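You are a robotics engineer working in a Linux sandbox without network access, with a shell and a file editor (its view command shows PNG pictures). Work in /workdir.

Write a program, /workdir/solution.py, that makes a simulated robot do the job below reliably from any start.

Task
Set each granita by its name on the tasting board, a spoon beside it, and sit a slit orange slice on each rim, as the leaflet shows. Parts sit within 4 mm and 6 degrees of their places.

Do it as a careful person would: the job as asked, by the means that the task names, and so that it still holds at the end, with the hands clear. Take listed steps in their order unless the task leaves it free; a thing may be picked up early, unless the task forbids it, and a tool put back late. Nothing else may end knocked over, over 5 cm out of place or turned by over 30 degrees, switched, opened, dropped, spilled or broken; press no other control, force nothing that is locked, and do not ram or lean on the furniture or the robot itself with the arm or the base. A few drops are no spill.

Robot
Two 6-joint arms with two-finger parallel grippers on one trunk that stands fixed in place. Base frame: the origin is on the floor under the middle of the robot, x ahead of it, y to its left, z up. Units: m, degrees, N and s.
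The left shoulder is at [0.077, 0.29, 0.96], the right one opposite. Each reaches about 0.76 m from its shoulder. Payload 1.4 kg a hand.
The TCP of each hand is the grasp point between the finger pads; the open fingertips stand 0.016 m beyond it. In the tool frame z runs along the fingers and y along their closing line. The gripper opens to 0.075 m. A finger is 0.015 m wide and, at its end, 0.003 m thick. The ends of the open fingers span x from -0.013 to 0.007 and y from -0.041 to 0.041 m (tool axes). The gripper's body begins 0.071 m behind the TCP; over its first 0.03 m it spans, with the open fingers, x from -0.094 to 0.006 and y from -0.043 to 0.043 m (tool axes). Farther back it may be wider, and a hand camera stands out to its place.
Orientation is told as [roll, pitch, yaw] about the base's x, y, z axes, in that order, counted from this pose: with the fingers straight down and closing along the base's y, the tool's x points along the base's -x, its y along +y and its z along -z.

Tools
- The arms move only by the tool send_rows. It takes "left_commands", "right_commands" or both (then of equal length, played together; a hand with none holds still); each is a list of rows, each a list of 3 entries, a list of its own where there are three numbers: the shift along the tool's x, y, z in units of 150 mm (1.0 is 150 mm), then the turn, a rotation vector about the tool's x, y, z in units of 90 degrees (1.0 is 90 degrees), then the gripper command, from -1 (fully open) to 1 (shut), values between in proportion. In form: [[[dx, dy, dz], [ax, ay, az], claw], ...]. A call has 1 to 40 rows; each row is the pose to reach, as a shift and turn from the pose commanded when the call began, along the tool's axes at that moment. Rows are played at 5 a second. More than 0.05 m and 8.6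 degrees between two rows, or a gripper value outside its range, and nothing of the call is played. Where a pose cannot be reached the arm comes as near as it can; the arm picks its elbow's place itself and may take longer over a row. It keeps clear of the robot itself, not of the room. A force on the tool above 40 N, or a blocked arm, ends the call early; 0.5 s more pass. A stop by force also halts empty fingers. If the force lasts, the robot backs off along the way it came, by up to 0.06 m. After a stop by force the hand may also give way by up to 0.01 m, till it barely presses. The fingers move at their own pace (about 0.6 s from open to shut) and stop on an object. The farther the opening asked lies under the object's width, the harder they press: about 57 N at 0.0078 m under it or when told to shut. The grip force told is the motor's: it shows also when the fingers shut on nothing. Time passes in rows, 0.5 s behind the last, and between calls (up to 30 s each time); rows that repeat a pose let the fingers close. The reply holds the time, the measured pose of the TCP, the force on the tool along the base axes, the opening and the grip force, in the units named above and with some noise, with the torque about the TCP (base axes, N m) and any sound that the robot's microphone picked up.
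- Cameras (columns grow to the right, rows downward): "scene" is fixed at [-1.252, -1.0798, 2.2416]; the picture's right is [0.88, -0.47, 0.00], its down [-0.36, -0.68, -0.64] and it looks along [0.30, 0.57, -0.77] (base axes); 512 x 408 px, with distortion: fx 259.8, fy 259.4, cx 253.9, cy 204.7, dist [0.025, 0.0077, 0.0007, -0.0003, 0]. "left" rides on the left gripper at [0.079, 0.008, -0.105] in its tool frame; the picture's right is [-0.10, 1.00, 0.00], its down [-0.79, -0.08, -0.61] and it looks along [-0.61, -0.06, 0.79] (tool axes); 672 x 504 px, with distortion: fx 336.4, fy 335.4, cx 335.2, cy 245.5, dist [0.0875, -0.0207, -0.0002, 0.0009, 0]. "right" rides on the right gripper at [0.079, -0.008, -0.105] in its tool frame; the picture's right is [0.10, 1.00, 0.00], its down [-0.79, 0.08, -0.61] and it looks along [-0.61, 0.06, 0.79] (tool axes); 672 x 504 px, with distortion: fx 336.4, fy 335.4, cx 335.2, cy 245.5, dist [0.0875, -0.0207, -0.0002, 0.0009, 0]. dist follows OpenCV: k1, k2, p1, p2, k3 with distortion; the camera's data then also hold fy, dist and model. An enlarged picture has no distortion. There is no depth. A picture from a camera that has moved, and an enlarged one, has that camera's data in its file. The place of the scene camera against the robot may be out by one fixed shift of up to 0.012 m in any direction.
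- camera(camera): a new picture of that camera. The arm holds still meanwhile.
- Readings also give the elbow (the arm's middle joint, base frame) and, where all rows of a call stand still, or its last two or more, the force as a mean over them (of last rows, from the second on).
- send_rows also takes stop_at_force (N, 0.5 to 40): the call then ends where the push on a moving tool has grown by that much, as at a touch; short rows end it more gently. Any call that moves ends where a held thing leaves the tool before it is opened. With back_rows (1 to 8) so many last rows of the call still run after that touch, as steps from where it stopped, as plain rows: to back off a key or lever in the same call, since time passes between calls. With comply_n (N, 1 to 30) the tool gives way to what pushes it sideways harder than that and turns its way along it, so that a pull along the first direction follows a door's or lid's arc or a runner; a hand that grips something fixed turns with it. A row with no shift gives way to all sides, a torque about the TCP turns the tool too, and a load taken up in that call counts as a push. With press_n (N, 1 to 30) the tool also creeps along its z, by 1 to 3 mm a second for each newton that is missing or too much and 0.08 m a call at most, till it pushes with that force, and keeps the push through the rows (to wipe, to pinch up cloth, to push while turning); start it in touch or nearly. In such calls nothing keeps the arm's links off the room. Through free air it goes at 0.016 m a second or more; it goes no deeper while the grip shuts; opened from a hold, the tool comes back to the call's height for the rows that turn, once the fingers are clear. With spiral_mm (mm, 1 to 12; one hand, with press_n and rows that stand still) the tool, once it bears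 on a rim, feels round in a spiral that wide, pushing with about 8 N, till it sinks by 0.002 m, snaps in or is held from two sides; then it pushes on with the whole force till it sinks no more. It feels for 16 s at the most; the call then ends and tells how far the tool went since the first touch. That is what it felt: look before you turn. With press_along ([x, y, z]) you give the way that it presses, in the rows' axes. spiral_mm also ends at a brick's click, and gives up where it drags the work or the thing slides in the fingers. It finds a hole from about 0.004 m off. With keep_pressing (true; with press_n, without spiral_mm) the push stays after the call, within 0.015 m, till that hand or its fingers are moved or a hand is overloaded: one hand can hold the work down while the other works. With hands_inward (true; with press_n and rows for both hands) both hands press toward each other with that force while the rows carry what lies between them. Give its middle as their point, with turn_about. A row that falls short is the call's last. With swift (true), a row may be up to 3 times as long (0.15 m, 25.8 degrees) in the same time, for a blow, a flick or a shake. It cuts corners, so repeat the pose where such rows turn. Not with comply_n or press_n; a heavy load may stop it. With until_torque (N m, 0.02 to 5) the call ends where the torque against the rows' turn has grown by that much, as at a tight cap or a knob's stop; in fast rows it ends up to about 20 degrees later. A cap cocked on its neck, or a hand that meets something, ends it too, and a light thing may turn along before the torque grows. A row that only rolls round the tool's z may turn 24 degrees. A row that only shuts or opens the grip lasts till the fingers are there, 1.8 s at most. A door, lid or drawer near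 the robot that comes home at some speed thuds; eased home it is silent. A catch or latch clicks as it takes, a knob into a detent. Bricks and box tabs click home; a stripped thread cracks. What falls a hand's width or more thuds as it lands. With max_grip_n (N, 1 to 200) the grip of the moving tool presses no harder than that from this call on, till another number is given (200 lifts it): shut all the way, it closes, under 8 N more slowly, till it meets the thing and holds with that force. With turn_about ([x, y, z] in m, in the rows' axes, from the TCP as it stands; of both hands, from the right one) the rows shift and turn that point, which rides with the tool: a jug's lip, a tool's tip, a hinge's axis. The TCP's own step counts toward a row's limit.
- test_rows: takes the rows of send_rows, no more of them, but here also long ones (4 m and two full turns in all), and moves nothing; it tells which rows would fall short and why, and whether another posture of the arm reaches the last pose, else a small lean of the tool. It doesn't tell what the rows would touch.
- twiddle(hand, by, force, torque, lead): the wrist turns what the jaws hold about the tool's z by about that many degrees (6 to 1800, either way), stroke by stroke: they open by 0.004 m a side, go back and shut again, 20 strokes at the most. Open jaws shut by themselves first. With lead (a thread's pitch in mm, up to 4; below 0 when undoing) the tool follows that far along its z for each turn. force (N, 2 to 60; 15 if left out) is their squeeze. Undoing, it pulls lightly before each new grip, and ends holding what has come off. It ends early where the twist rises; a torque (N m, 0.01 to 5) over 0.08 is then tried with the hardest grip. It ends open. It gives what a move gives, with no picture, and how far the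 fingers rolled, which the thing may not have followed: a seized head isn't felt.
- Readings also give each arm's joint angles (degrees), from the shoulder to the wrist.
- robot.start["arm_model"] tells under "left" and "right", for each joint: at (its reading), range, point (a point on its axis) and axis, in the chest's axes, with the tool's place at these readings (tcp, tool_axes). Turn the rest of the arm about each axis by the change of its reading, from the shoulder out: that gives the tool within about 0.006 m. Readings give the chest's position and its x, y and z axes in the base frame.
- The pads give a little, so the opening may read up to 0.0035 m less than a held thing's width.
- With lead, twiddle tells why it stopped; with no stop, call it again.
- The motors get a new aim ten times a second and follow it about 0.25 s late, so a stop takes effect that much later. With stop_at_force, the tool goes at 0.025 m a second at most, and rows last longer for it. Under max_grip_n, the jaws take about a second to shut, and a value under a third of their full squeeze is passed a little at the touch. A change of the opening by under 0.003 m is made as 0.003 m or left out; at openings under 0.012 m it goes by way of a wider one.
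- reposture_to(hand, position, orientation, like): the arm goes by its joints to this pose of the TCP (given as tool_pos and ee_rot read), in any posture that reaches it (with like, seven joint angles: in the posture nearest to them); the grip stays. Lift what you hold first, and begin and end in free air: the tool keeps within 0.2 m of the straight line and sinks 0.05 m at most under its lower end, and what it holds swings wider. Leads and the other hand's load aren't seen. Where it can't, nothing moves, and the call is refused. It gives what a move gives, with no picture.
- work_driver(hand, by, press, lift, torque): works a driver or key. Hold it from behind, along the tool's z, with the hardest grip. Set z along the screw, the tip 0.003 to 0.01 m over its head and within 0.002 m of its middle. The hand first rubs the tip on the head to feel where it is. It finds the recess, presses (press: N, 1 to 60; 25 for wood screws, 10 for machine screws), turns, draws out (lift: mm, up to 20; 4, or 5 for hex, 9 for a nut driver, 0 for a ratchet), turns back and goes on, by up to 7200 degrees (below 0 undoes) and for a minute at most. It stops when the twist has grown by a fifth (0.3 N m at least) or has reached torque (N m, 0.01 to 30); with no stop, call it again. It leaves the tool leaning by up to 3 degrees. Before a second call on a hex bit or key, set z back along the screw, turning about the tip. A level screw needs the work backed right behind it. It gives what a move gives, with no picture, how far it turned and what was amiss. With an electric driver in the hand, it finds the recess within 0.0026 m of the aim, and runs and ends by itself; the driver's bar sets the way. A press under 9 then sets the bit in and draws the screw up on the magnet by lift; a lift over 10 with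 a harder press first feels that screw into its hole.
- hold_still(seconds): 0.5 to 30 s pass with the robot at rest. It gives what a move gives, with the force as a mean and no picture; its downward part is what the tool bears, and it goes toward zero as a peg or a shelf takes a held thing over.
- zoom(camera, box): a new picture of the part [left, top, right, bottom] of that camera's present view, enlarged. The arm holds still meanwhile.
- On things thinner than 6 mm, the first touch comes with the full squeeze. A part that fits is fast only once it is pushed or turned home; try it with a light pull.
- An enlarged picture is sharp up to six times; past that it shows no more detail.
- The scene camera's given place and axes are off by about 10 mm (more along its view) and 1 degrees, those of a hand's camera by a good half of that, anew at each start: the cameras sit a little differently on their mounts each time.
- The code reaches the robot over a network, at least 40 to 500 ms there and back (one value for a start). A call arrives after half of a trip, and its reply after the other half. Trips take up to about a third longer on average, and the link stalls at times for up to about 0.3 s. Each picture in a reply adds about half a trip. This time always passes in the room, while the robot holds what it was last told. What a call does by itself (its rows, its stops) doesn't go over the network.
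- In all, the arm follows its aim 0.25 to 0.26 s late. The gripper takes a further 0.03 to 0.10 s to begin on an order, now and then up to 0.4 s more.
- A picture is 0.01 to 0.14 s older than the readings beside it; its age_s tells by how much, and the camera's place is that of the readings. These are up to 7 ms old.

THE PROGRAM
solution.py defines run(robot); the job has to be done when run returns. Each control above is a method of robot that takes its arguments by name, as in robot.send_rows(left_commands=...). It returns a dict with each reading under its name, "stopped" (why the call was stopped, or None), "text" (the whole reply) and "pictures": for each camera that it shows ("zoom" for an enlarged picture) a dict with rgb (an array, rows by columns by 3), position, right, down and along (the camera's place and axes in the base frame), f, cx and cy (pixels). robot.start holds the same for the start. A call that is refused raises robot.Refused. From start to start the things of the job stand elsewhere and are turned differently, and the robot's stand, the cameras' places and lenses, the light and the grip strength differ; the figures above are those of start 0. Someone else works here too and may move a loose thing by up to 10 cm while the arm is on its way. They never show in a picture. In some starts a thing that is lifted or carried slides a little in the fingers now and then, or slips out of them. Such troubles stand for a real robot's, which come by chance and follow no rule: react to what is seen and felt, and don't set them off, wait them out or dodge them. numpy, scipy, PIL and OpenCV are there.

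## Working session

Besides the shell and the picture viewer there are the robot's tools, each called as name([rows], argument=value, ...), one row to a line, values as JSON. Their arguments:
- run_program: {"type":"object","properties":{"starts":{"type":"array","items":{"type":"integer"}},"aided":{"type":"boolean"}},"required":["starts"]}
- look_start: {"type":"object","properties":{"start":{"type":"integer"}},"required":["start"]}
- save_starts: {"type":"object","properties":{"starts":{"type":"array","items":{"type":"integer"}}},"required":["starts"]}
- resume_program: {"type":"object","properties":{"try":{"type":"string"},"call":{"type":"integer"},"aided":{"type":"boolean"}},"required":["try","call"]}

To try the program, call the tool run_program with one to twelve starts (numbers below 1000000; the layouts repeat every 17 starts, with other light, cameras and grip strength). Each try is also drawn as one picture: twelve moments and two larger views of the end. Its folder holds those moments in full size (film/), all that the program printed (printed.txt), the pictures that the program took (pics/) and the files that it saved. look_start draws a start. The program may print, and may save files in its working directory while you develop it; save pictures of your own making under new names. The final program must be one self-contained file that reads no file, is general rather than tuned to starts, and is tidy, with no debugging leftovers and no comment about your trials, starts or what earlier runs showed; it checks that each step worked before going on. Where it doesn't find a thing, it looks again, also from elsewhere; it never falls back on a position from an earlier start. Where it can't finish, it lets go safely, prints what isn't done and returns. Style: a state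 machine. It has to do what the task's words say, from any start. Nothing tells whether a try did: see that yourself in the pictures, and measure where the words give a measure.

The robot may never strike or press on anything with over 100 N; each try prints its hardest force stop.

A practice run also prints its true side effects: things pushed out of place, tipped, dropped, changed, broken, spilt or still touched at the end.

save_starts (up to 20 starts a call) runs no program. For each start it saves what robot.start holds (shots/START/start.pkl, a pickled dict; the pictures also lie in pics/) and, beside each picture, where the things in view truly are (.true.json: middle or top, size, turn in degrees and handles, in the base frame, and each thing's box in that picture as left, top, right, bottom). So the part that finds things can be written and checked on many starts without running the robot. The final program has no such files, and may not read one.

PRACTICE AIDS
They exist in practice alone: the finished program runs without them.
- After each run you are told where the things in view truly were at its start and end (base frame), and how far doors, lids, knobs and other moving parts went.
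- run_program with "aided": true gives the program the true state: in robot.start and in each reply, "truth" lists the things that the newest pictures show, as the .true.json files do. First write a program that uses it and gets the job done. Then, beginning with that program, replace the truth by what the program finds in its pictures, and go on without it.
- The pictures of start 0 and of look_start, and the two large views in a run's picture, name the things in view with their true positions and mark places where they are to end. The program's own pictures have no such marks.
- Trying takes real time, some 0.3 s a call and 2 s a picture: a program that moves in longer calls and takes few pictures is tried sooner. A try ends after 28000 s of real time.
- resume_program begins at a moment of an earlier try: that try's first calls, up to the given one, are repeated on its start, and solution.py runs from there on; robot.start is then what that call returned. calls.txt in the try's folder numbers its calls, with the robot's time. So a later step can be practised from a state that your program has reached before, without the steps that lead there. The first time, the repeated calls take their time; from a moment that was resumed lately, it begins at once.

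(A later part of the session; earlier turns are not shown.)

View /workdir/m.png

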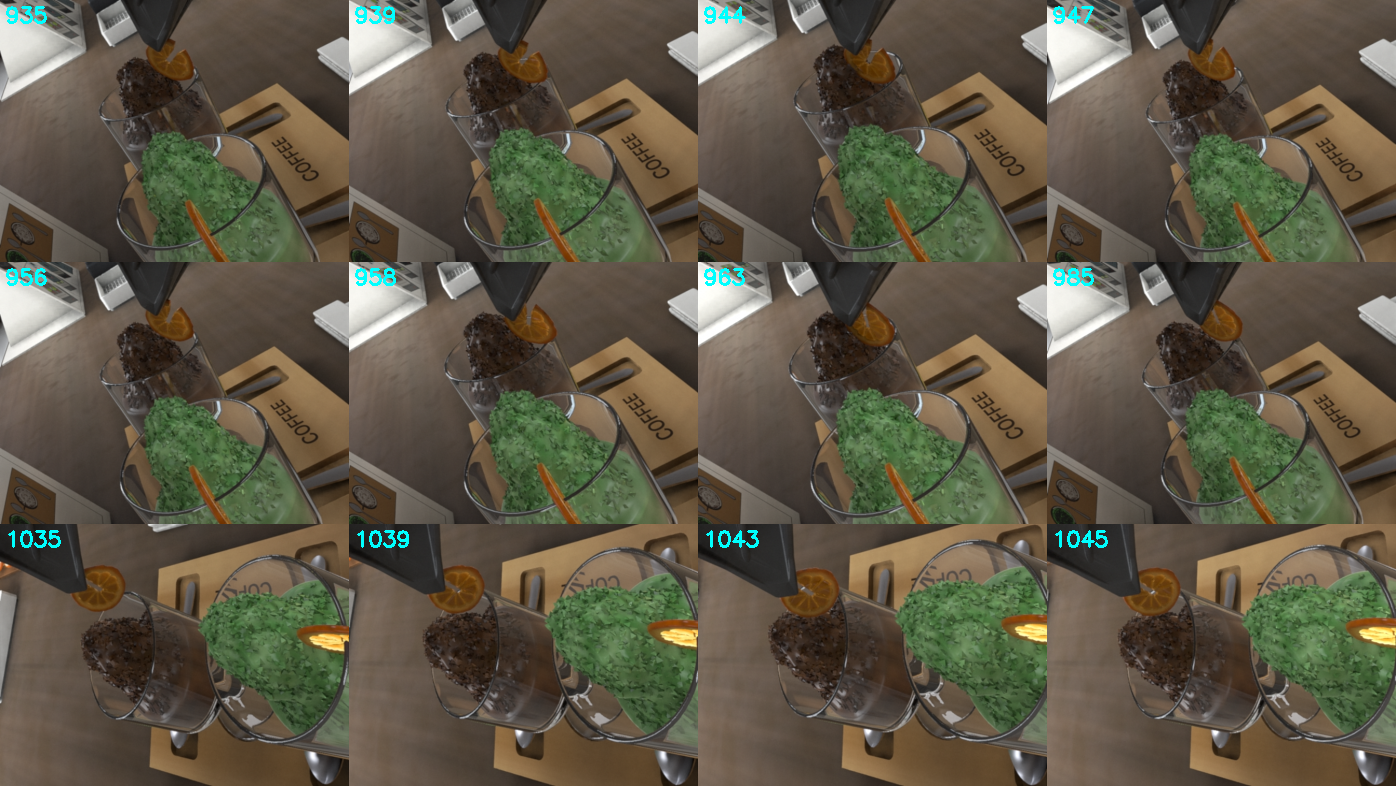

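```bash
cd /workdir && ls && wc -l src/*.py && cmp solution.py dev/solution_033.py && echo same && cat src/80_cell.py
```

```text
__pycache__
a.txt
b.txt
build.sh
dev
dry.sh
hh.sh
km.py
lay.png
lay.py
lay2.py
lg.sh
log.txt
m.png
mont.py
pics
runs
shots
solution.py
src
st.sh
start0
sv.py
t.py
t2.py
   157 src/10_kin.py
   215 src/20_arm.py
   210 src/30_view.py
   148 src/40_shapes.py
    90 src/50_calib.py
   242 src/60_locate.py
   182 src/70_space.py
   143 src/75_plan.py
   248 src/80_cell.py
   182 src/85_hands.py
   296 src/90_job.py
  2113 total
same


# ---------------------------------------------------------------- looking round the table

# How far a thing may seem to be from where it is known to be, by what the arms' calibration leaves (mm, degrees).
STRAY = collections.defaultdict(lambda: np.repeat([2.5, 0.3], 3), spoon=np.repeat([1.6, 0.25], 3),
                                board=np.repeat([3.5, 0.5], 3), slice=[0.1, 0.1, 1.6, 0.25, 0.25, 0.25])
# The share of its outline that is found if a thing is there, and the scores that make a find possible and sure.
MATCH = {"spoon": 0.5, "glass": 0.48, "slice": 0.42, "rail": 0.5, "rest": 0.5, "board": 0.55}
LIKELY = {"glass": (0.28, 0.4), "rail": (0.4, 0.53), "rest": (0.4, 0.5), "spoon": (0.33, 0.48), "slice": (0.3, 0.55)}
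COUNT = {"glass": 4, "rail": 1, "rest": 1, "spoon": 4, "slice": 4}
# Where an arm looks for things, in mm from the board's middle: toward its own side, ahead and up.
SCAN = ((100, -20, 0), (-150, -170, 0), (0, -190, 0), (200, -200, 0), (380, -170, 0), (460, -30, 0), (330, 30, 50), (380, 160, 0))


class Cell:
    """The two arms and what is known of the table."""

    def __init__(self, robot):
        self.arms = [Arm(robot, hand) for hand in SIDE]
        self.arms[0].partner, self.arms[1].partner = self.arms[::-1]
        self.lenses = {arm: robot.start["pictures"][arm.hand] for arm in self.arms}
        self.board, self.things, self.arm = None, [], None
        self.chance = np.random.default_rng(0)

    def every(self, kind):
        return [thing for thing in self.things if thing.kind == kind]

    def lacks(self, kind):
        return len(self.every(kind)) < COUNT[kind]

    def perch(self, pose):
        """The rail or glass on which a slice in some pose hangs, or None."""
        return next((thing for thing in self.every("glass") + self.every("rail")
                     if pose[2, 1] > 0.7 and distance(pose[:3, 3], [thing], 0) < 8), None)

    def obstacles(self, *but):
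        fixed = [Thing("robot", np.eye(4)), self.board, Thing("backdrop", self.board.pose)]
        return fixed + [thing for thing in self.things if thing not in but]

    def nearer_arm(self, point):
        return min(self.arms, key=lambda arm: np.linalg.norm(point - shoulder(arm.hand)) - 0.04 * (arm is self.arm))

    def go(self, arm, q, room=22, but=None, **carrying):
        arm.sweep(route(arm, q, self.obstacles(but) + limbs(arm.partner), room, **carrying), 9 if carrying else 36)
        arm.trim = np.eye(4)

    def park(self, arm):
        if np.abs(arm.joints() - parked(arm)).max() > 5:
            self.go(arm, parked(arm))
        if arm.shaken:
            arm.reposture(parked(arm))

    def travel(self, arm, *goal, **carrying):
        """Make an arm the working one and take it to a posture, once the other one is out of the way."""
        self.park(arm.partner)
        self.arm = arm
        self.go(arm, *goal, **carrying)

    def look(self, points=None, arm=None):
        """A view from where a hand is, enlarged on some points if they are given."""
        arm, box = arm or self.arm, None
        if points is not None:
            whole, rays = self.lenses[arm], carry(inv(arm.tool() @ arm.mount), points)
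            size = np.array(whole["rgb"].shape[1::-1])
            uv = np.clip(lens(whole, rays), 0, size)
            half = size / 2 * max(1 / 6, whole["f"] * MM / rays[:, 2].mean() / 5.5, *(np.ptp(uv, axis=0) + 50) / size)
            if half[0] < 0.36 * size[0]:
                centre = np.clip((uv.min(axis=0) + uv.max(axis=0)) / 2, half, size - half)
                box = np.r_[centre - half, centre + half].astype(int).tolist()
        view = View(arm, arm.picture(box)).mask_robot()
        return view.mask([carry(self.arm.tool(), piece) for piece in hand_pieces(self.arm.width) if arm is not self.arm])

    def look_at(self, thing, *more, arm=None):
        """An enlarged view of a thing, without what stands in front of it."""
        view = self.look(np.vstack([carry(one.pose, hull(one.kind)) for one in (thing, *more)]), arm)
        eye, middle = view.camera()[:3, 3], thing.middle()
        return view.mask([carry(other.pose, hull(other.kind)) for other in self.every("glass") + self.every("slice")
                          if np.linalg.norm(other.middle() - eye) < np.linalg.norm(middle - eye)
                          and distance(middle, [other], 0) > 15 and other not in more])

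    def face(self, arm, point, *wishes, **limits):
        """Bring an arm's camera to bear on a point; False if it cannot."""
        q = viewpoint(arm, point, self.obstacles(), *wishes, **limits)
        if q is not None:
            self.travel(arm, q)
        return q is not None

    def post_watch(self, point, axis, elevation):
        """Have the idle arm look at a point along a level axis, well clear of the working one; False if it cannot."""
        headings = bearing(axis) + np.array([0, 180]) + self.chance.uniform(-10, 10)
        q = viewpoint(self.arm.partner, point, self.obstacles() + limbs(self.arm), 0.36, elevation, headings,
                      room=50, squints=(0, 25, -25))
        if q is not None:
            self.go(self.arm.partner, q, 35)
        return q is not None

    def anchor(self, thing, view):
        """Trim a view and its arm's pose by where the view shows a thing, if it shows enough of it."""
        if thing is self.board:
            view.mask([carry(glass.pose, hull("glass")) for glass in self.every("glass")])
        pose, fit = locate(EDGES[thing.kind], thing.pose, [view], STRAY[thing.kind])
        if fit.match > MATCH[thing.kind] - 0.15 and fit.seen > 0.1:
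            view.trim = view.arm.trim = thing.pose @ inv(pose) @ view.trim
        elif fit.seen > 0.22:
            raise Setback(f"the {thing.kind} is not where it was seen")

    def close_ups(self, arm, things, reach, sides):
        """Enlarged views of some things from those sides (elevation, heading) that the arm gets to.

        The views are trimmed by the glass or board that the first thing is on.
        """
        middle, perch = things[0].middle(), things[0].kind == "slice" and self.perch(things[0].pose)
        on_glass = perch in self.every("glass")
        for side in sides:
            if self.face(arm, middle, reach, *side):
                if not on_glass and (np.abs(carry(inv(self.board.pose), middle)) < BOARD_CORNERS[2] * MM + UP).all():
                    self.anchor(self.board, self.look())
                view = self.look_at(*things)
                if on_glass:
                    self.anchor(perch, view)
                yield view

    def inspect(self, thing, arm=None):
        """Measure a thing's pose from close by and two sides; False if it is not there."""
        arm, views = arm or self.nearer_arm(thing.middle()), []
        ahead = bearing(thing.middle() - shoulder(arm.hand))
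        angles = [(58, ahead + 22), (32, ahead - 22)] if thing.kind == "glass" else [(65, ahead + 30), (45, ahead - 30)]
        if thing.kind == "slice" and not lies_flat(thing):
            angles = [(high, ahead + wrap(2 * (bearing(thing.pose[:3, axis]) - ahead)) / 2) for high, axis in ((65, 0), (35, 2))]
        angles.append((self.chance.uniform(40, 70), ahead + self.chance.uniform(-45, 45)))
        for view in self.close_ups(arm, [thing], 0.23, angles):
            views.append(view)
            if len(views) > 1:
                pose, fit = locate_at_rest(thing, views)
                if fit.match > MATCH[thing.kind] and fit.seen > 0.3:
                    if thing.kind == "slice" and self.perch(pose) in self.every("rail"):
                        pose[2, 3] += np.clip(TABLE + on_rail(0)[2, 3] - pose[2, 3], -0.004, 0.004)
                    thing.pose, thing.flavour = pose, thing.flavour and (flavour_at(pose, views) or thing.flavour)
                    return True
        return False

    def find_board(self, lift):
        """Sweep the room with each hand's camera, then look at the board from many postures to calibrate."""
        views = {arm: [] for arm in self.arms}
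        for arm in self.arms:
            arm.reposture(parked(arm))
        for self.arm in self.arms:
            for swing in (20, -10, -35):
                self.arm.sweep(np.linspace(self.arm.joints(), [SIDE[self.arm.hand] * swing, 15, 66 - lift, 78, 0, 0], 8), 36)
                views[self.arm].append(self.look().mask_robot(14))
            self.arm.sweep(np.linspace(self.arm.joints(), parked(self.arm), 8), 36)
        sweeps = sum(views.values(), [])
        rough = spot_board(sweeps)
        if rough is None:
            raise Setback("the tasting board was not found")
        self.board = Thing("board", rough)
        for arm in self.arms:
            s, ahead = SIDE[arm.hand], bearing(rough[:3, 1])
            for x, y, reach, elevation, heading, roll in (
                    (30, 0, 0.42, 50, -20, 15), (140, 0, 0.3, 50, 0, 0), (140, -30, 0.32, 28, 5, 0),
                    (20, -20, 0.3, 35, -25, 0), (-60, -30, 0.32, 35, -20, 0), (60, -30, 0.3, 40, 15, -25),
                    (80, -90, 0.3, 70, None, -80), (80, -90, 0.3, 70, None, 80)):
                if self.face(arm, carry(rough, [-s * x * MM, y * MM, 0]), reach, elevation,
                             None if heading is None else ahead + s * heading, s * roll, floor=SKYLINE + 0.015):
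                    views[arm].append(self.look())
            fit_mount(arm, views[arm])
        close = [view for pair in itertools.zip_longest(*views.values()) for view in pair if view and view not in sweeps]
        self.board.pose, matched = calibrate(self.arms, close, rough)
        if any(sum(view.arm is arm for view in matched) < 5 for arm in self.arms):
            raise Setback("the arms could not be calibrated on the board")
        for arm in self.arms:
            arm.jaws(0.016)
        return matched

    def scan(self, jitter):
        """Views of the table round the board, shifted by up to jitter mm."""
        views = []
        for arm in sorted(self.arms, key=lambda arm: arm is not self.arm):
            for x, y, z in SCAN:
                dx, dy, de = self.chance.uniform(-jitter, jitter, 3)
                spot = carry(self.board.pose, np.array([dx - SIDE[arm.hand] * x, y + dy, z]) * MM)
                if self.face(arm, spot, 0.32, 68 + de / 5, floor=SKYLINE + 0.015):
                    views.append(self.look())
        return views

    def look_round(self, spot):
        """Views of one spot from three sides."""
        arm = self.nearer_arm(spot)
        ahead = bearing(spot - shoulder(arm.hand)) + self.chance.uniform(-10, 10)
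        return [self.look() for turn, elevation in ((35, 58), (0, 75), (-35, 58))
                if self.face(arm, spot, 0.27, elevation, ahead + turn, floor=SKYLINE + 0.015)]

    def board_has_moved(self, views):
        """Check the board's pose in some views, and follow it if it has been moved."""
        def fitted(guess, spread):
            return locate(board_edges, guess, witnesses(views, guess[:3, 3]), spread)

        match = fitted(self.board.pose, STRAY["board"])[1].match
        rough = spot_board(views) if match < MATCH["board"] else None
        if rough is not None:
            pose, fit = fitted(rough, [5, 5, 0.01, 0.01, 0.01, 1])
            if fit.match > match and np.abs(gap(self.board.pose, pose) / STRAY["board"]).max() > 2:
                self.board.pose = pose
                return True
        return False

    def admit(self, finds):
        """Add finds to the things known while any of their kind is lacking; doubtful ones get a closer look."""
        doubts = 0
        for score, thing in finds:
            possible, sure = LIKELY[thing.kind]
            known = self.every(thing.kind)
            if not self.lacks(thing.kind) or score < possible or doubts > 3:
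                break
            if any(same(thing, other) for other in known) or thing.kind == "glass" and not thing.flavour:
                continue
            doubts += score < sure
            self.things.append(thing)
            if score < sure and (not self.inspect(thing) or any(same(thing, other) for other in known)):
                self.things.remove(thing)

    def identify(self, views):
        """Find whatever of the job's things is not known, in some views and in more of the spoon rest."""
        centre = carry(self.board.pose, [0, -0.2, 0])
        for kind, radius in (("glass", 0.75), ("rail", 0.45), ("rest", 0.45), ("spoon", 0.6)):
            for rest in self.every("rest") * (kind == "spoon" and self.lacks(kind)):
                views = views + self.look_round(rest.middle())
                self.admit(spoons_on(rest, views))
            if self.lacks(kind):
                self.admit(discover(kind, views, self.obstacles(), centre, radius))
        for support in self.every("rail") + self.every("glass"):
            if self.lacks("slice"):
                self.admit(slices_on(support, views))
        if self.lacks("slice"):
            self.admit(discover_slices(views, self.obstacles()))


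def parked(arm, outward=30):
    return np.array([SIDE[arm.hand] * outward, -20, 100, 75, 0, 0])


def lies_flat(thing):
    return abs(thing.pose[2, 2]) > 0.7


def same(thing, other):
    return np.linalg.norm(thing.middle() - other.middle()) < 0.012 or bool(thing.flavour) and thing.flavour == other.flavour
```

```bash
cd /workdir && cat src/85_hands.py
```

```text
# ---------------------------------------------------------------- handling things

# How far a thing may sit off in the fingers if it has not slid, in its own axes (mm, degrees).
IN_HAND = {"spoon": [0.8, 0.5, 1, 2, 3, 1], "glass": [2, 1, 1.5, 2, 2, 0.01], "slice": [3.5, 3.5, 0.5, 0.5, 1, 4]}
LEANS = np.outer([0, 1.5, 3, 4.5, 6, 8], [1, -1]).ravel()[1:]    # degrees by which a held thing may be pitched to gain reach


class Hands(Cell):
    """Taking hold of a thing, steering it and letting it go."""

    def __init__(self, robot):
        super().__init__(robot)
        self.held, self.hold = None, None    # the thing between the fingers, and its pose in the tool's axes

    def widest(self, arm, thing, tool):
        """How far the fingers can open round a thing without crowding others."""
        openings = GRIPS[thing.kind].opening + np.array([6, 4, 2, 0]) * MM
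        rooms = np.array([clearance(arm, arm.solve(tool[None]), opening, self.obstacles(thing))[0] for opening in openings])
        return openings[-1] if thing.kind == "glass" else openings[np.argmax(rooms >= min(2, rooms[-1] - 0.2))]

    def edge(self, tool, far, within=(3.5, 0.9, 4), tries=7):
        """Move the open fingers to so far from a grip, keeping them centred: within mm along, across and above the thing."""
        axes = np.eye(4)
        axes[:3, 1], axes[:3, 2] = tool[:3, 1], backed_off(tool, 1)[:3, 3] - tool[:3, 3]
        axes[:3, 0] = np.cross(axes[:3, 1], axes[:3, 2])
        self.arm.glide(backed_off(tool, far))
        self.arm.settle(backed_off(tool, far), within, axes=axes, tries=tries)

    def reach_for(self, arm, thing, grip, opening, within):
        """Bring an arm's open fingers to a pose on a thing, after a last look at it on the way in."""
        tool, far = thing.pose @ grip, GRIPS[thing.kind].approach
        arm.jaws(opening)
        self.travel(arm, arm.solve(backed_off(tool, far)))
        self.edge(tool, 0.8 * far, (4, 2, 5))
        mark = self.perch(thing.pose) if thing.kind == "slice" and self.perch(thing.pose) in self.every("glass") else thing
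        self.anchor(mark, self.look_at(mark))
        self.edge(tool, 0.4 * far)
        self.edge(tool, 0, within)
        if gap(tool, arm.tool())[2] > 2.5 + within[2]:
            self.edge(arm.tool(), 0.6 * far, tries=2)
            raise Setback(f"the fingers do not get down to a {thing.kind}")

    def grasp(self, arm, thing, grip, force):
        """Close an arm's fingers on a thing, which centres it and squares it up between them."""
        self.reach_for(arm, thing, grip, self.widest(arm, thing, thing.pose @ grip), (2, 0.8, 1))
        miss = gap(np.eye(4), inv(arm.tool()) @ thing.pose @ grip)
        self.held, self.hold = thing, twist(miss * [1, 0, 1, 0, 1, 0]) @ inv(grip)
        arm.grip(force)
        if not arm.holds():
            raise Setback(f"the fingers missed a {thing.kind}")

    def orbit(self, tool, axis, start, stop):
        """Take the hand round an upright axis, between two angles that count from a tool pose."""
        self.arm.sweep(self.arm.solve(swung(tool, axis, np.linspace(start, stop, 20)[1:])), 14)

    def slide(self, arm, glass, push, swing):
        """Push a slice that hangs so many degrees short of its place along the rim, till the fingers are at a pose on the glass."""
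        tool, start = glass.pose @ push, max(swing, 0) + RUN_UP
        self.reach_for(arm, glass, rz(start) @ push, PUSHES.opening, (3, 1.5, 2))
        self.orbit(tool, glass.pose, start, 10)
        arm.settle(swung(tool, glass.pose, 8), (1.5, 1.5, 1.5), axes=glass.pose, tries=4)
        for _ in range(5):
            if gap(arm.tool(), tool)[:3] @ glass.pose[:3, 1] > 0.7:
                arm.settle(tool, (3, 0.6, 3), axes=glass.pose, tries=1)
        arm.glide(move(0.004 * (UP - glass.pose[:3, 1])) @ arm.tool())
        arm.glide(move(0.025 * UP - 0.006 * glass.pose[:3, 1]) @ arm.tool())

    def leaned(self, poses, point=np.eye(4)):
        """Poses of a frame on the held thing, pitched about the fingers' closing line by each of the leans."""
        axis = (self.hold @ point)[1, :3]
        return poses[..., None, :, :] @ np.array([twist([0, 0, 0, *(lean * axis)]) for lean in LEANS])

    def steer(self, pose, within=None, point=np.eye(4), **options):
        """Move the held thing until a frame on it is at a pose, within so many mm, or in one go if none are given."""
        arm, poses = self.arm, self.leaned(pose, point)
        tools = poses @ inv(self.hold @ point)
        best = np.argmin(2 * np.maximum(0, [3, 3, 7, 3, 3, 3] - arm.spare(arm.solve(tools))).sum(axis=1) + np.abs(LEANS))
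        arm.glide(tools[best], learn=0.6 if within else 0)
        if within:
            arm.settle(poses[best], within, point=self.hold @ point, **options)
        self.held.pose = arm.tool() @ self.hold

    def look_in_hand(self, *more):
        """Measure how the thing sits in the fingers; returns the view, with the thing left out of account."""
        arm, thing = self.arm, self.held
        thing.pose = arm.tool() @ self.hold
        if not arm.holds():
            raise Setback(f"a {thing.kind} has left the fingers")
        view = self.look_at(thing, *more)
        fits = [locate(EDGES[thing.kind], arm.tool() @ self.hold, [view], np.multiply(IN_HAND[thing.kind], slack))
                for slack in (1, 4)]
        pose, fit = fits[int(fits[1][1].match > fits[0][1].match + 0.06)]
        if fit.match < MATCH[thing.kind] - 0.22 and fit.seen > 0.3:
            raise Setback(f"a {thing.kind} is not seen in the fingers")
        thing.pose, self.hold = pose, inv(arm.tool()) @ pose
        return view.mask([carry(pose, hull(thing.kind))] * (thing.kind != "spoon"))

    def watch(self, support, spread):
        """Measure the held slice against its support with the idle arm's camera."""
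        view = self.look_at(support, self.held, arm=self.arm.partner)
        self.anchor(support, view)
        pose, fit = locate(slice_edges, self.held.pose, [view], spread)
        if fit.match < MATCH["slice"] - 0.08:
            raise Setback("a slice is not seen in the fingers")
        self.held.pose, self.hold = pose, inv(self.arm.tool()) @ pose

    def sight(self, end, support, height):
        """Hold the thing so high over its end, as the hand's camera sees it and its support."""
        for _ in range(3):
            self.steer(shift(0, 0, height) @ end, (2.5, 2.5, 3))
            if support.kind in EDGES:
                self.anchor(support, self.look_in_hand(support))
            else:
                self.look_in_hand()
            if np.abs(gap(self.arm.tool() @ self.hold, shift(0, 0, height) @ end)[:3]).max() < 5:
                break

    def lay(self, end, support):
        self.sight(end, support, 0.014)
        self.steer(shift(0, 0, 0.005) @ end, (1.1, 0.8, 1.8), axes=end)
        self.steer(shift(0, 0, 0.0005) @ end)

    def seat(self, end, support):
        """The recess is barely wider than the foot, so its near edge is dipped in and drawn to the wall first."""
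        toe, dip = shift(-FOOT_RADIUS * MM, 0, 0), ry(-6)
        self.sight(end, support, 0.017)
        self.steer(end @ toe @ shift(0.003, 0, 0.008) @ dip, (1.2, 0.5, 1.5), toe, axes=end)
        self.steer(end @ toe @ shift(0.003, 0, 0.001) @ dip, (1.5, 0.6, 1.0), toe, axes=end, tries=5)
        self.steer(end @ toe @ shift(-0.002, 0, 0.001) @ dip, (1.6, 1.0, 1.2), toe, axes=end, tries=3)
        self.arm.weight /= 3
        self.steer(end @ toe @ shift(-0.002, 0, 0), point=toe)

    def hang(self, end, support):
        """Lower the slit over a rim or blade in stages. The hand sees the slice edge on, so the other arm watches."""
        arm, slice_, support = self.arm, self.held, self.perch(end) or support
        slice_.pose = arm.tool() @ self.hold
        watched = support.kind in EDGES
        if watched:
            self.anchor(support, self.look_at(support))
            watched = self.post_watch(end[:3, 3] + 0.01 * UP, end[:3, 2], 28)

        def miss(goal, spread):
            slice_.pose = arm.tool() @ self.hold
            if watched:
                self.watch(support, spread)
            return gap(np.eye(4), inv(goal) @ slice_.pose)

        for _ in range(4):
            miss(end, IN_HAND["slice"])
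            for height, within, tries in ((23, (0.7, 1.5, 1.2), 7), (13, (1.5, 2, 2), 2), (4, (1.5, 1.5, 1.5), 3)):
                goal = shift(0, 0, height * MM) @ end
                self.steer(goal, within, axes=end, tries=tries)
                aside, above = miss(goal, [1.5, 2.5, 0.2, 0.2, 0.2, 0.3])[:2]
                if abs(aside) > 2.8 or above > 4.5:
                    self.steer(shift(0, 0, (28 - height - above) * MM) @ slice_.pose, (4, 4, 5), tries=2)
                    break
            else:
                return self.steer(shift(0, 0, 0.0005 + 0.5 * max(above, 0) * MM) @ end)
        raise Setback("a slice does not go onto the rim")

    def let_go(self):
        arm, thing, far = self.arm, self.held, GRIPS[self.held.kind].approach
        arm.weight, self.held, self.hold = 0.0, None, None
        arm.jaws(self.widest(arm, thing, arm.tool()), 3)
        arm.sag = np.clip(arm.sag, -0.3, 0.1)
        self.edge(arm.tool(), 0.4 * far, tries=2)
        arm.glide(backed_off(arm.tool(), 0.6 * far))

    def clear_hand(self):
        """If the fingers hold something, lower it till it is nearly down; then open them."""
        if self.held:
            drops = shift(0, 0, -np.arange(0, 0.2, 0.002)) @ self.arm.tool()
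            q = self.arm.solve(drops)
            room = clearance(self.arm, q, self.arm.width, self.obstacles(self.held), carry(self.hold, hull(self.held.kind)))
            try:
                if self.arm.holds():
                    self.arm.glide(drops[np.argmax((room < 0) | (self.arm.spare(q).min(axis=1) < 1))])
            finally:
                self.held.pose = self.arm.tool() @ self.hold
                self.let_go()
```

```bash
cd /workdir && cat src/90_job.py
```

```text
# ---------------------------------------------------------------- the job

STEPS = ("spoon", "glass", "slice")    # in the leaflet's order
TOLERANCE = np.array([4.0, 6.0])       # mm, degrees
SWINGS = (0, *range(15, 71, 5))        # where on a rim a slice may be hung at first
PATIENCE = 24                          # setbacks before giving up
# Shares of the tolerance that are kept in hand at first. A slice needs most of its angle to follow the wall's slope.
MARGIN = {"spoon": (0.23, 0.23), "glass": (0.23, 0.23), "slice": (0.5, 0.1)}
SLICE_PLACE = shift(0, 0.4 * MM, 0) @ ON_RIM    # on a glass that is drawn to the near wall of its recess


def aligned(kind, pose, like):
    """Of the poses in which a thing looks the same, the one that is nearest to another."""
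    turned = pose @ (rz(np.arange(0, 360, 0.25)) if kind == "glass" else GRIPS[kind].turns)
    return turned[np.linalg.norm(gap(like, turned)[:, 3:], axis=1).argmin()]


def misfit(pose, place):
    """The shares of the tolerance that a pose uses up, in position and in angle."""
    return np.linalg.norm(gap(place.pose, aligned(place.kind, pose, place.pose)).reshape(2, 3), axis=1) / TOLERANCE


class Job(Hands):
    """A state machine: each state does one step, checks it and returns the next state."""

    def __init__(self, robot):
        super().__init__(robot)
        self.refused = robot.Refused
        self.places, self.names, self.done = [], {}, {}
        self.confirmed = set()                            # (glass, step) once a glass was seen to stand still in a step
        self.overshoot = collections.defaultdict(float)   # by how much spoons have slid on in each slot
        self.thing = self.place = self.origin = self.end = self.hint = None
        self.setbacks = 0   # in all
        self.stumbles = 0   # setbacks since the last grasp
        self.attempts = 0   # grasps since something was last ticked off
        self.searches = 0   # fruitless looks round since then
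        self.nudges = 0     # pushes and turns since the last grasp

    def run(self):
        state = self.survey
        while state:
            try:
                state = state()
            except (Setback, self.refused, np.linalg.LinAlgError) as setback:
                print("Setback:", setback)
                self.setbacks, self.stumbles = self.setbacks + 1, self.stumbles + 1
                if state == self.finish:
                    state = self.report
                else:
                    state = self.recover if self.setbacks < (PATIENCE if self.places else 4) else self.finish

    # ------------------------------------------------------------ states

    def survey(self):
        """Find the board, calibrate on it and read which granita goes where."""
        views = self.find_board(8 * self.setbacks)
        flavours = read_names(self.board.pose, views)
        if flavours is None:
            raise Setback("the names on the board could not be read")
        for k, flavour in enumerate(flavours):
            recess = Place("glass", self.board, recess_pose(k), flavour)
            for place in (Place("spoon", self.board, slot_pose(k)), recess, Place("slice", recess, SLICE_PLACE, swings=SWINGS)):
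                self.places.append(place)
                self.names[place] = f"the {flavour} {place.kind}"
        return self.take_stock

    def take_stock(self):
        """Look over the table afresh for everything that is not yet in its place."""
        former = [thing for thing in self.things if thing not in self.done.values()]
        views = self.look_round(self.hint) if self.hint is not None else []
        views += self.scan(60 * bool(self.things or self.searches))
        if self.board_has_moved(views):
            self.done.clear()
        self.things, self.hint = list(self.done.values()), None
        self.identify(views)
        for thing in former:
            self.admit([(LIKELY[thing.kind][0], thing)])
        if self.lacks("glass"):
            self.identify(self.scan(60))
        return self.choose

    def choose(self):
        """Pick the next move of the leaflet's earliest unfinished step."""
        wanting = [place for place in self.places if place not in self.done]
        if not wanting:
            return self.review
        if self.attempts > 12 or self.searches > 4:
            return self.finish
        kind = min((place.kind for place in wanting), key=STEPS.index)
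        places = [place for place in wanting if place.kind == kind]
        loose = [thing for thing in self.every(kind) if thing not in self.done.values()]
        for self.thing, self.place in itertools.product(loose, places):
            if self.sits(self.thing.pose) or self.on_rim():
                return self.check
        choice = loose and next_move(self.arms, loose, places, self.berths(kind, loose), self.obstacles(), self.whim)
        if choice:
            self.thing, self.place, arm = choice
            self.confirm_neighbours(arm)
            self.measure(self.thing, arm)
            return self.pick
        for self.thing, self.place in itertools.product(loose, places):
            if kind == "slice" and self.place.blockers([self.thing]):
                return self.turn
        self.searches += 1
        return self.take_stock

    def pick(self):
        """Take hold of the chosen thing with a grip that also suits its place."""
        thing, grips, others = self.thing, GRIPS[self.thing.kind], self.obstacles(self.thing)
        costs = grip_costs(self.arm, grips, thing.pose @ grips.turns, others)
        costs += (self.place.costs(self.arm, others) + self.whim(thing))[:, None]
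        self.attempts, self.stumbles, self.nudges = self.attempts + 1, 0, 0
        if not np.isfinite(costs.min()):
            return self.choose
        grip, turn = np.unravel_index(costs.argmin(), costs.shape)
        thing.pose = thing.pose @ grips.turns[turn]
        self.origin = spot_of(thing)
        self.grasp(self.arm, thing, grips.poses[grip], grips.force)
        return self.lift

    def lift(self):
        """Raise the thing clear of what it is on, and measure how it sits in the fingers."""
        arm, thing, grips = self.arm, self.thing, GRIPS[self.thing.kind]
        arm.weight, arm.load_at = grips.weight, move(thing.middle(self.hold))
        start = arm.tool() @ self.hold
        if not self.stumbles or distance(carry(start, hull(thing.kind)), self.obstacles(thing)).min() < 8:
            for share in (0.3, 0.6, 1) if thing.kind == "slice" else (1,):
                self.steer(shift(0, 0, share * grips.lift) @ start, (1.5, 1.5, 2.5) if share < 1 else (3, 3, 3), tries=3)
        if thing.kind != "slice" or not arm.holds():
            self.look_in_hand()
        return self.transfer

    def transfer(self):
        """Carry the thing to just above its place."""
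        arm, thing, grips = self.arm, self.thing, GRIPS[self.thing.kind]
        ends, costs = self.place.ends()
        q = arm.solve(self.leaned(np.array([ends, shift(0, 0, grips.lift) @ ends])) @ inv(self.hold)).reshape(2, -1, 6)
        room = clearance(arm, q[0], grips.opening, self.obstacles(thing))
        costs = np.add.outer(costs, 2 * np.abs(LEANS)).ravel() + unsteadiness(arm, q).max(axis=0) + 3 * np.exp(-room / 2)
        if costs.min() > 50:
            raise Setback(f"a {thing.kind} cannot be set down the way it is held")
        self.end = ends[costs.argmin() // len(LEANS)]
        self.travel(arm, q[1, costs.argmin()], 18, thing, load=carry(self.hold, hull(thing.kind)), level=thing.kind == "glass")
        return self.put

    def put(self):
        """Sight the thing against its place, lower it home and let go."""
        lower = {"spoon": self.lay, "glass": self.seat, "slice": self.hang}[self.thing.kind]
        lower(self.end @ shift(-self.overshoot[self.place], 0, 0), self.place.support)
        self.thing.pose = self.end
        self.let_go()
        return self.check

    def push(self):
        """Slide a slice along the rim to its place, which also squares it up."""
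        glass, swing = self.place.support, self.swing()
        stages = glass.pose @ rz(np.linspace(swing + RUN_UP, 0, 4))
        costs = np.array([grip_costs(arm, PUSHES, stages, self.obstacles(self.done[glass], self.thing)).max(axis=1)
                          + 2 * (arm is not self.arm) for arm in self.arms])
        costs += self.chance.uniform(0, self.nudges / 2, costs.shape)
        if swing < -2.5 or costs.min() > 20:
            return self.turn
        further = shift(0, 0.3 * swing * MM * (self.nudges > 0 and swing < 10), 0)    # the last push fell short
        self.nudges += 1
        arm, push = np.unravel_index(costs.argmin(), costs.shape)
        self.slide(self.arms[arm], self.done[glass], further @ PUSHES.poses[push], swing)
        self.thing.pose = self.place.pose
        return self.check

    def turn(self):
        """Turn a glass in its recess, to bring its slice round to where it can be pushed or taken."""
        glass, grips = self.done[self.place.support], GRIPS["glass"]
        others, angle = self.obstacles(glass, self.thing), np.clip(wrap(14 + 2 * self.nudges - self.swing()), -70, 70)
        costs = np.max([[grip_costs(arm, grips, glass.pose @ grips.turns @ rz(part),
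                                    others + [Thing("garnish", swung(self.thing.pose, glass.pose, part))])
                         + 2 * (arm is not self.arm) + self.whim(glass)[:, None] for arm in self.arms]
                        for part in np.linspace(0, angle, 4)], axis=0)
        self.nudges, self.attempts = self.nudges + 1, self.attempts + 1
        if not np.isfinite(costs.min()):
            return self.choose
        arm, grip, turn = np.unravel_index(costs.argmin(), costs.shape)
        self.grasp(self.arms[arm], glass, grips.turns[turn] @ grips.poses[grip], 10)
        self.orbit(self.arm.tool(), glass.pose, 0, angle)
        self.thing.pose = swung(self.thing.pose, glass.pose, angle)
        self.let_go()
        return self.check

    def check(self):
        """Measure the thing, and tick it off if it sits at its own place."""
        self.measure(self.thing)
        if self.sits(self.thing.pose):
            self.done[self.place], self.thing.pose = self.thing, self.place.pose
            self.attempts = self.searches = self.nudges = 0
            return self.choose
        if self.thing.kind == "spoon" and self.place in self.places:
            beyond = carry(inv(self.place.pose), self.thing.middle())[0]
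            self.overshoot[self.place] = np.clip(self.overshoot[self.place] + 0.6 * beyond, -0.003, 0.003)
        return self.push if self.on_rim() else self.choose

    def review(self):
        """Look at everything once more, in case later work has disturbed it."""
        for k in range(0, len(self.places), 3):
            spoon, glass, slice_ = setting = [self.done[place] for place in self.places[k:k + 3]]
            sides = [(55, bearing(spoon.pose[:3, 0]) + turn) for turn in (20, -15)]
            views = list(self.close_ups(self.nearer_arm(glass.middle()), [glass, spoon, slice_], 0.27, sides))
            for place, thing in zip(self.places[k:], setting):
                for view in views * (thing is slice_):
                    self.anchor(glass, view)
                pose, fit = locate_at_rest(thing, views)
                if fit.match < MATCH[thing.kind] or misfit(pose, place).max() > 0.9:
                    if not self.inspect(thing) or misfit(thing.pose, place).max() > 0.95:
                        del self.done[place]
        self.setbacks += 1
        return self.choose if len(self.done) < len(self.places) and self.setbacks < PATIENCE else self.finish

    def recover(self):
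        """After a setback: go on with what is still held, or put it back; else clear the hand and look again."""
        if not self.places:
            return self.survey
        for arm in filter(Arm.astray, self.arms):
            arm.reposture(arm.joints())
        if self.held and self.held is self.thing and self.arm.holds() and self.stumbles < 4:
            self.place = self.place if self.stumbles < 3 else self.origin
            return self.lift
        if self.held:
            self.hint = self.held.middle(self.arm.tool() @ self.hold) * [1, 1, 0] + BOARD_TOP * UP
        self.clear_hand()
        return self.choose if self.hint is None and self.stumbles < 2 and self.things else self.take_stock

    def finish(self):
        """Let go of anything still held, and fold both arms before the trunk, clear of the table."""
        if self.places:
            self.clear_hand()
            self.travel(self.arm, parked(self.arm))
            for arm in self.arms:
                self.go(arm, parked(arm, -10))
        return self.report

    def report(self):
        missing = [self.names[place] for place in self.places if place not in self.done] if self.places else ["everything"]
        print("Not done: " + ", ".join(missing) if missing else "The tasting board is set.")

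    # ------------------------------------------------------------ helpers of the states

    def measure(self, thing, arm=None):
        if not self.inspect(thing, arm):
            self.hint = thing.middle()
            raise Setback(f"a {thing.kind} is not where it was expected")

    def confirm_neighbours(self, arm):
        """Make sure that the loose glasses near the coming move still stand where they were seen."""
        way = np.linspace(self.thing.middle(), self.place.middle(), 8)
        for glass in self.every("glass"):
            if (glass is not self.thing and glass not in self.done.values() and (glass, self.thing.kind) not in self.confirmed
                    and np.linalg.norm(way - glass.middle(), axis=1).min() < 0.25):
                self.measure(glass, arm if np.linalg.norm(glass.middle() - shoulder(arm.hand)) < 0.75 else None)
                self.confirmed.add((glass, self.thing.kind))

    def sits(self, pose):
        """Whether the thing in question is at its own place in this pose; the more tries, the less margin is kept."""
        margin = 0.05 + np.multiply(MARGIN[self.thing.kind], max(0, 1 - (self.attempts + self.nudges) / 7))
        return (self.place in self.places and self.place.flavour == self.thing.flavour
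                and (misfit(pose, self.place) + margin).max() < 1)

    def swing(self):
        """How many degrees round the glass the slice in question is short of its place."""
        return bearing(-carry(inv(self.place.support.pose), self.thing.middle()))

    def on_rim(self):
        """Whether the thing in question is a slice on its glass's rim, and pushing it home is still worth trying."""
        perch = swung(self.place.pose, self.place.support.pose, self.swing())
        return (self.place.support.kind == "glass" and self.nudges < 7 and not lies_flat(self.thing)
                and np.linalg.norm(gap(perch, self.thing.pose)[:3]) < 6)

    def berths(self, kind, loose):
        """Spots where a thing can be set down to be gripped anew, besides the free places of its kind."""
        rests = self.every("rest")
        if kind == "spoon":
            across = [shift(0, 0, 0.001) @ across_rest(x) for x in range(-60, 61, 30)]
            along = [shift(0, -0.0065, 0.006) @ rz(yaw) for yaw in (-20, 20, 160, 200)]
            flat = [spot_of(thing) for thing in loose if thing.pose[2, 3] < TABLE + 0.004]
            return ([Place(kind, rest, local) for rest in rests for local in across + along]
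                    + [Place(kind, spot.support, spot.local @ rz(yaw)) for spot in flat for yaw in range(60, 360, 60)])
        if kind == "glass":
            return [Place(kind, rest, shift(x * MM, -0.0065, 0.005)) for rest in rests for x in (-45, 45)]
        return [Place(kind, rail, on_rail(along)) for rail in self.every("rail") for along in (-55, 0, 55)]

    def whim(self, thing):
        """Random costs for the grips, so that a thing that keeps failing is not taken the same way again."""
        return self.chance.uniform(0, 0.7 * max(0, self.attempts - 2), len(GRIPS[thing.kind].costs))


def run(robot):
    Job(robot).run()
```

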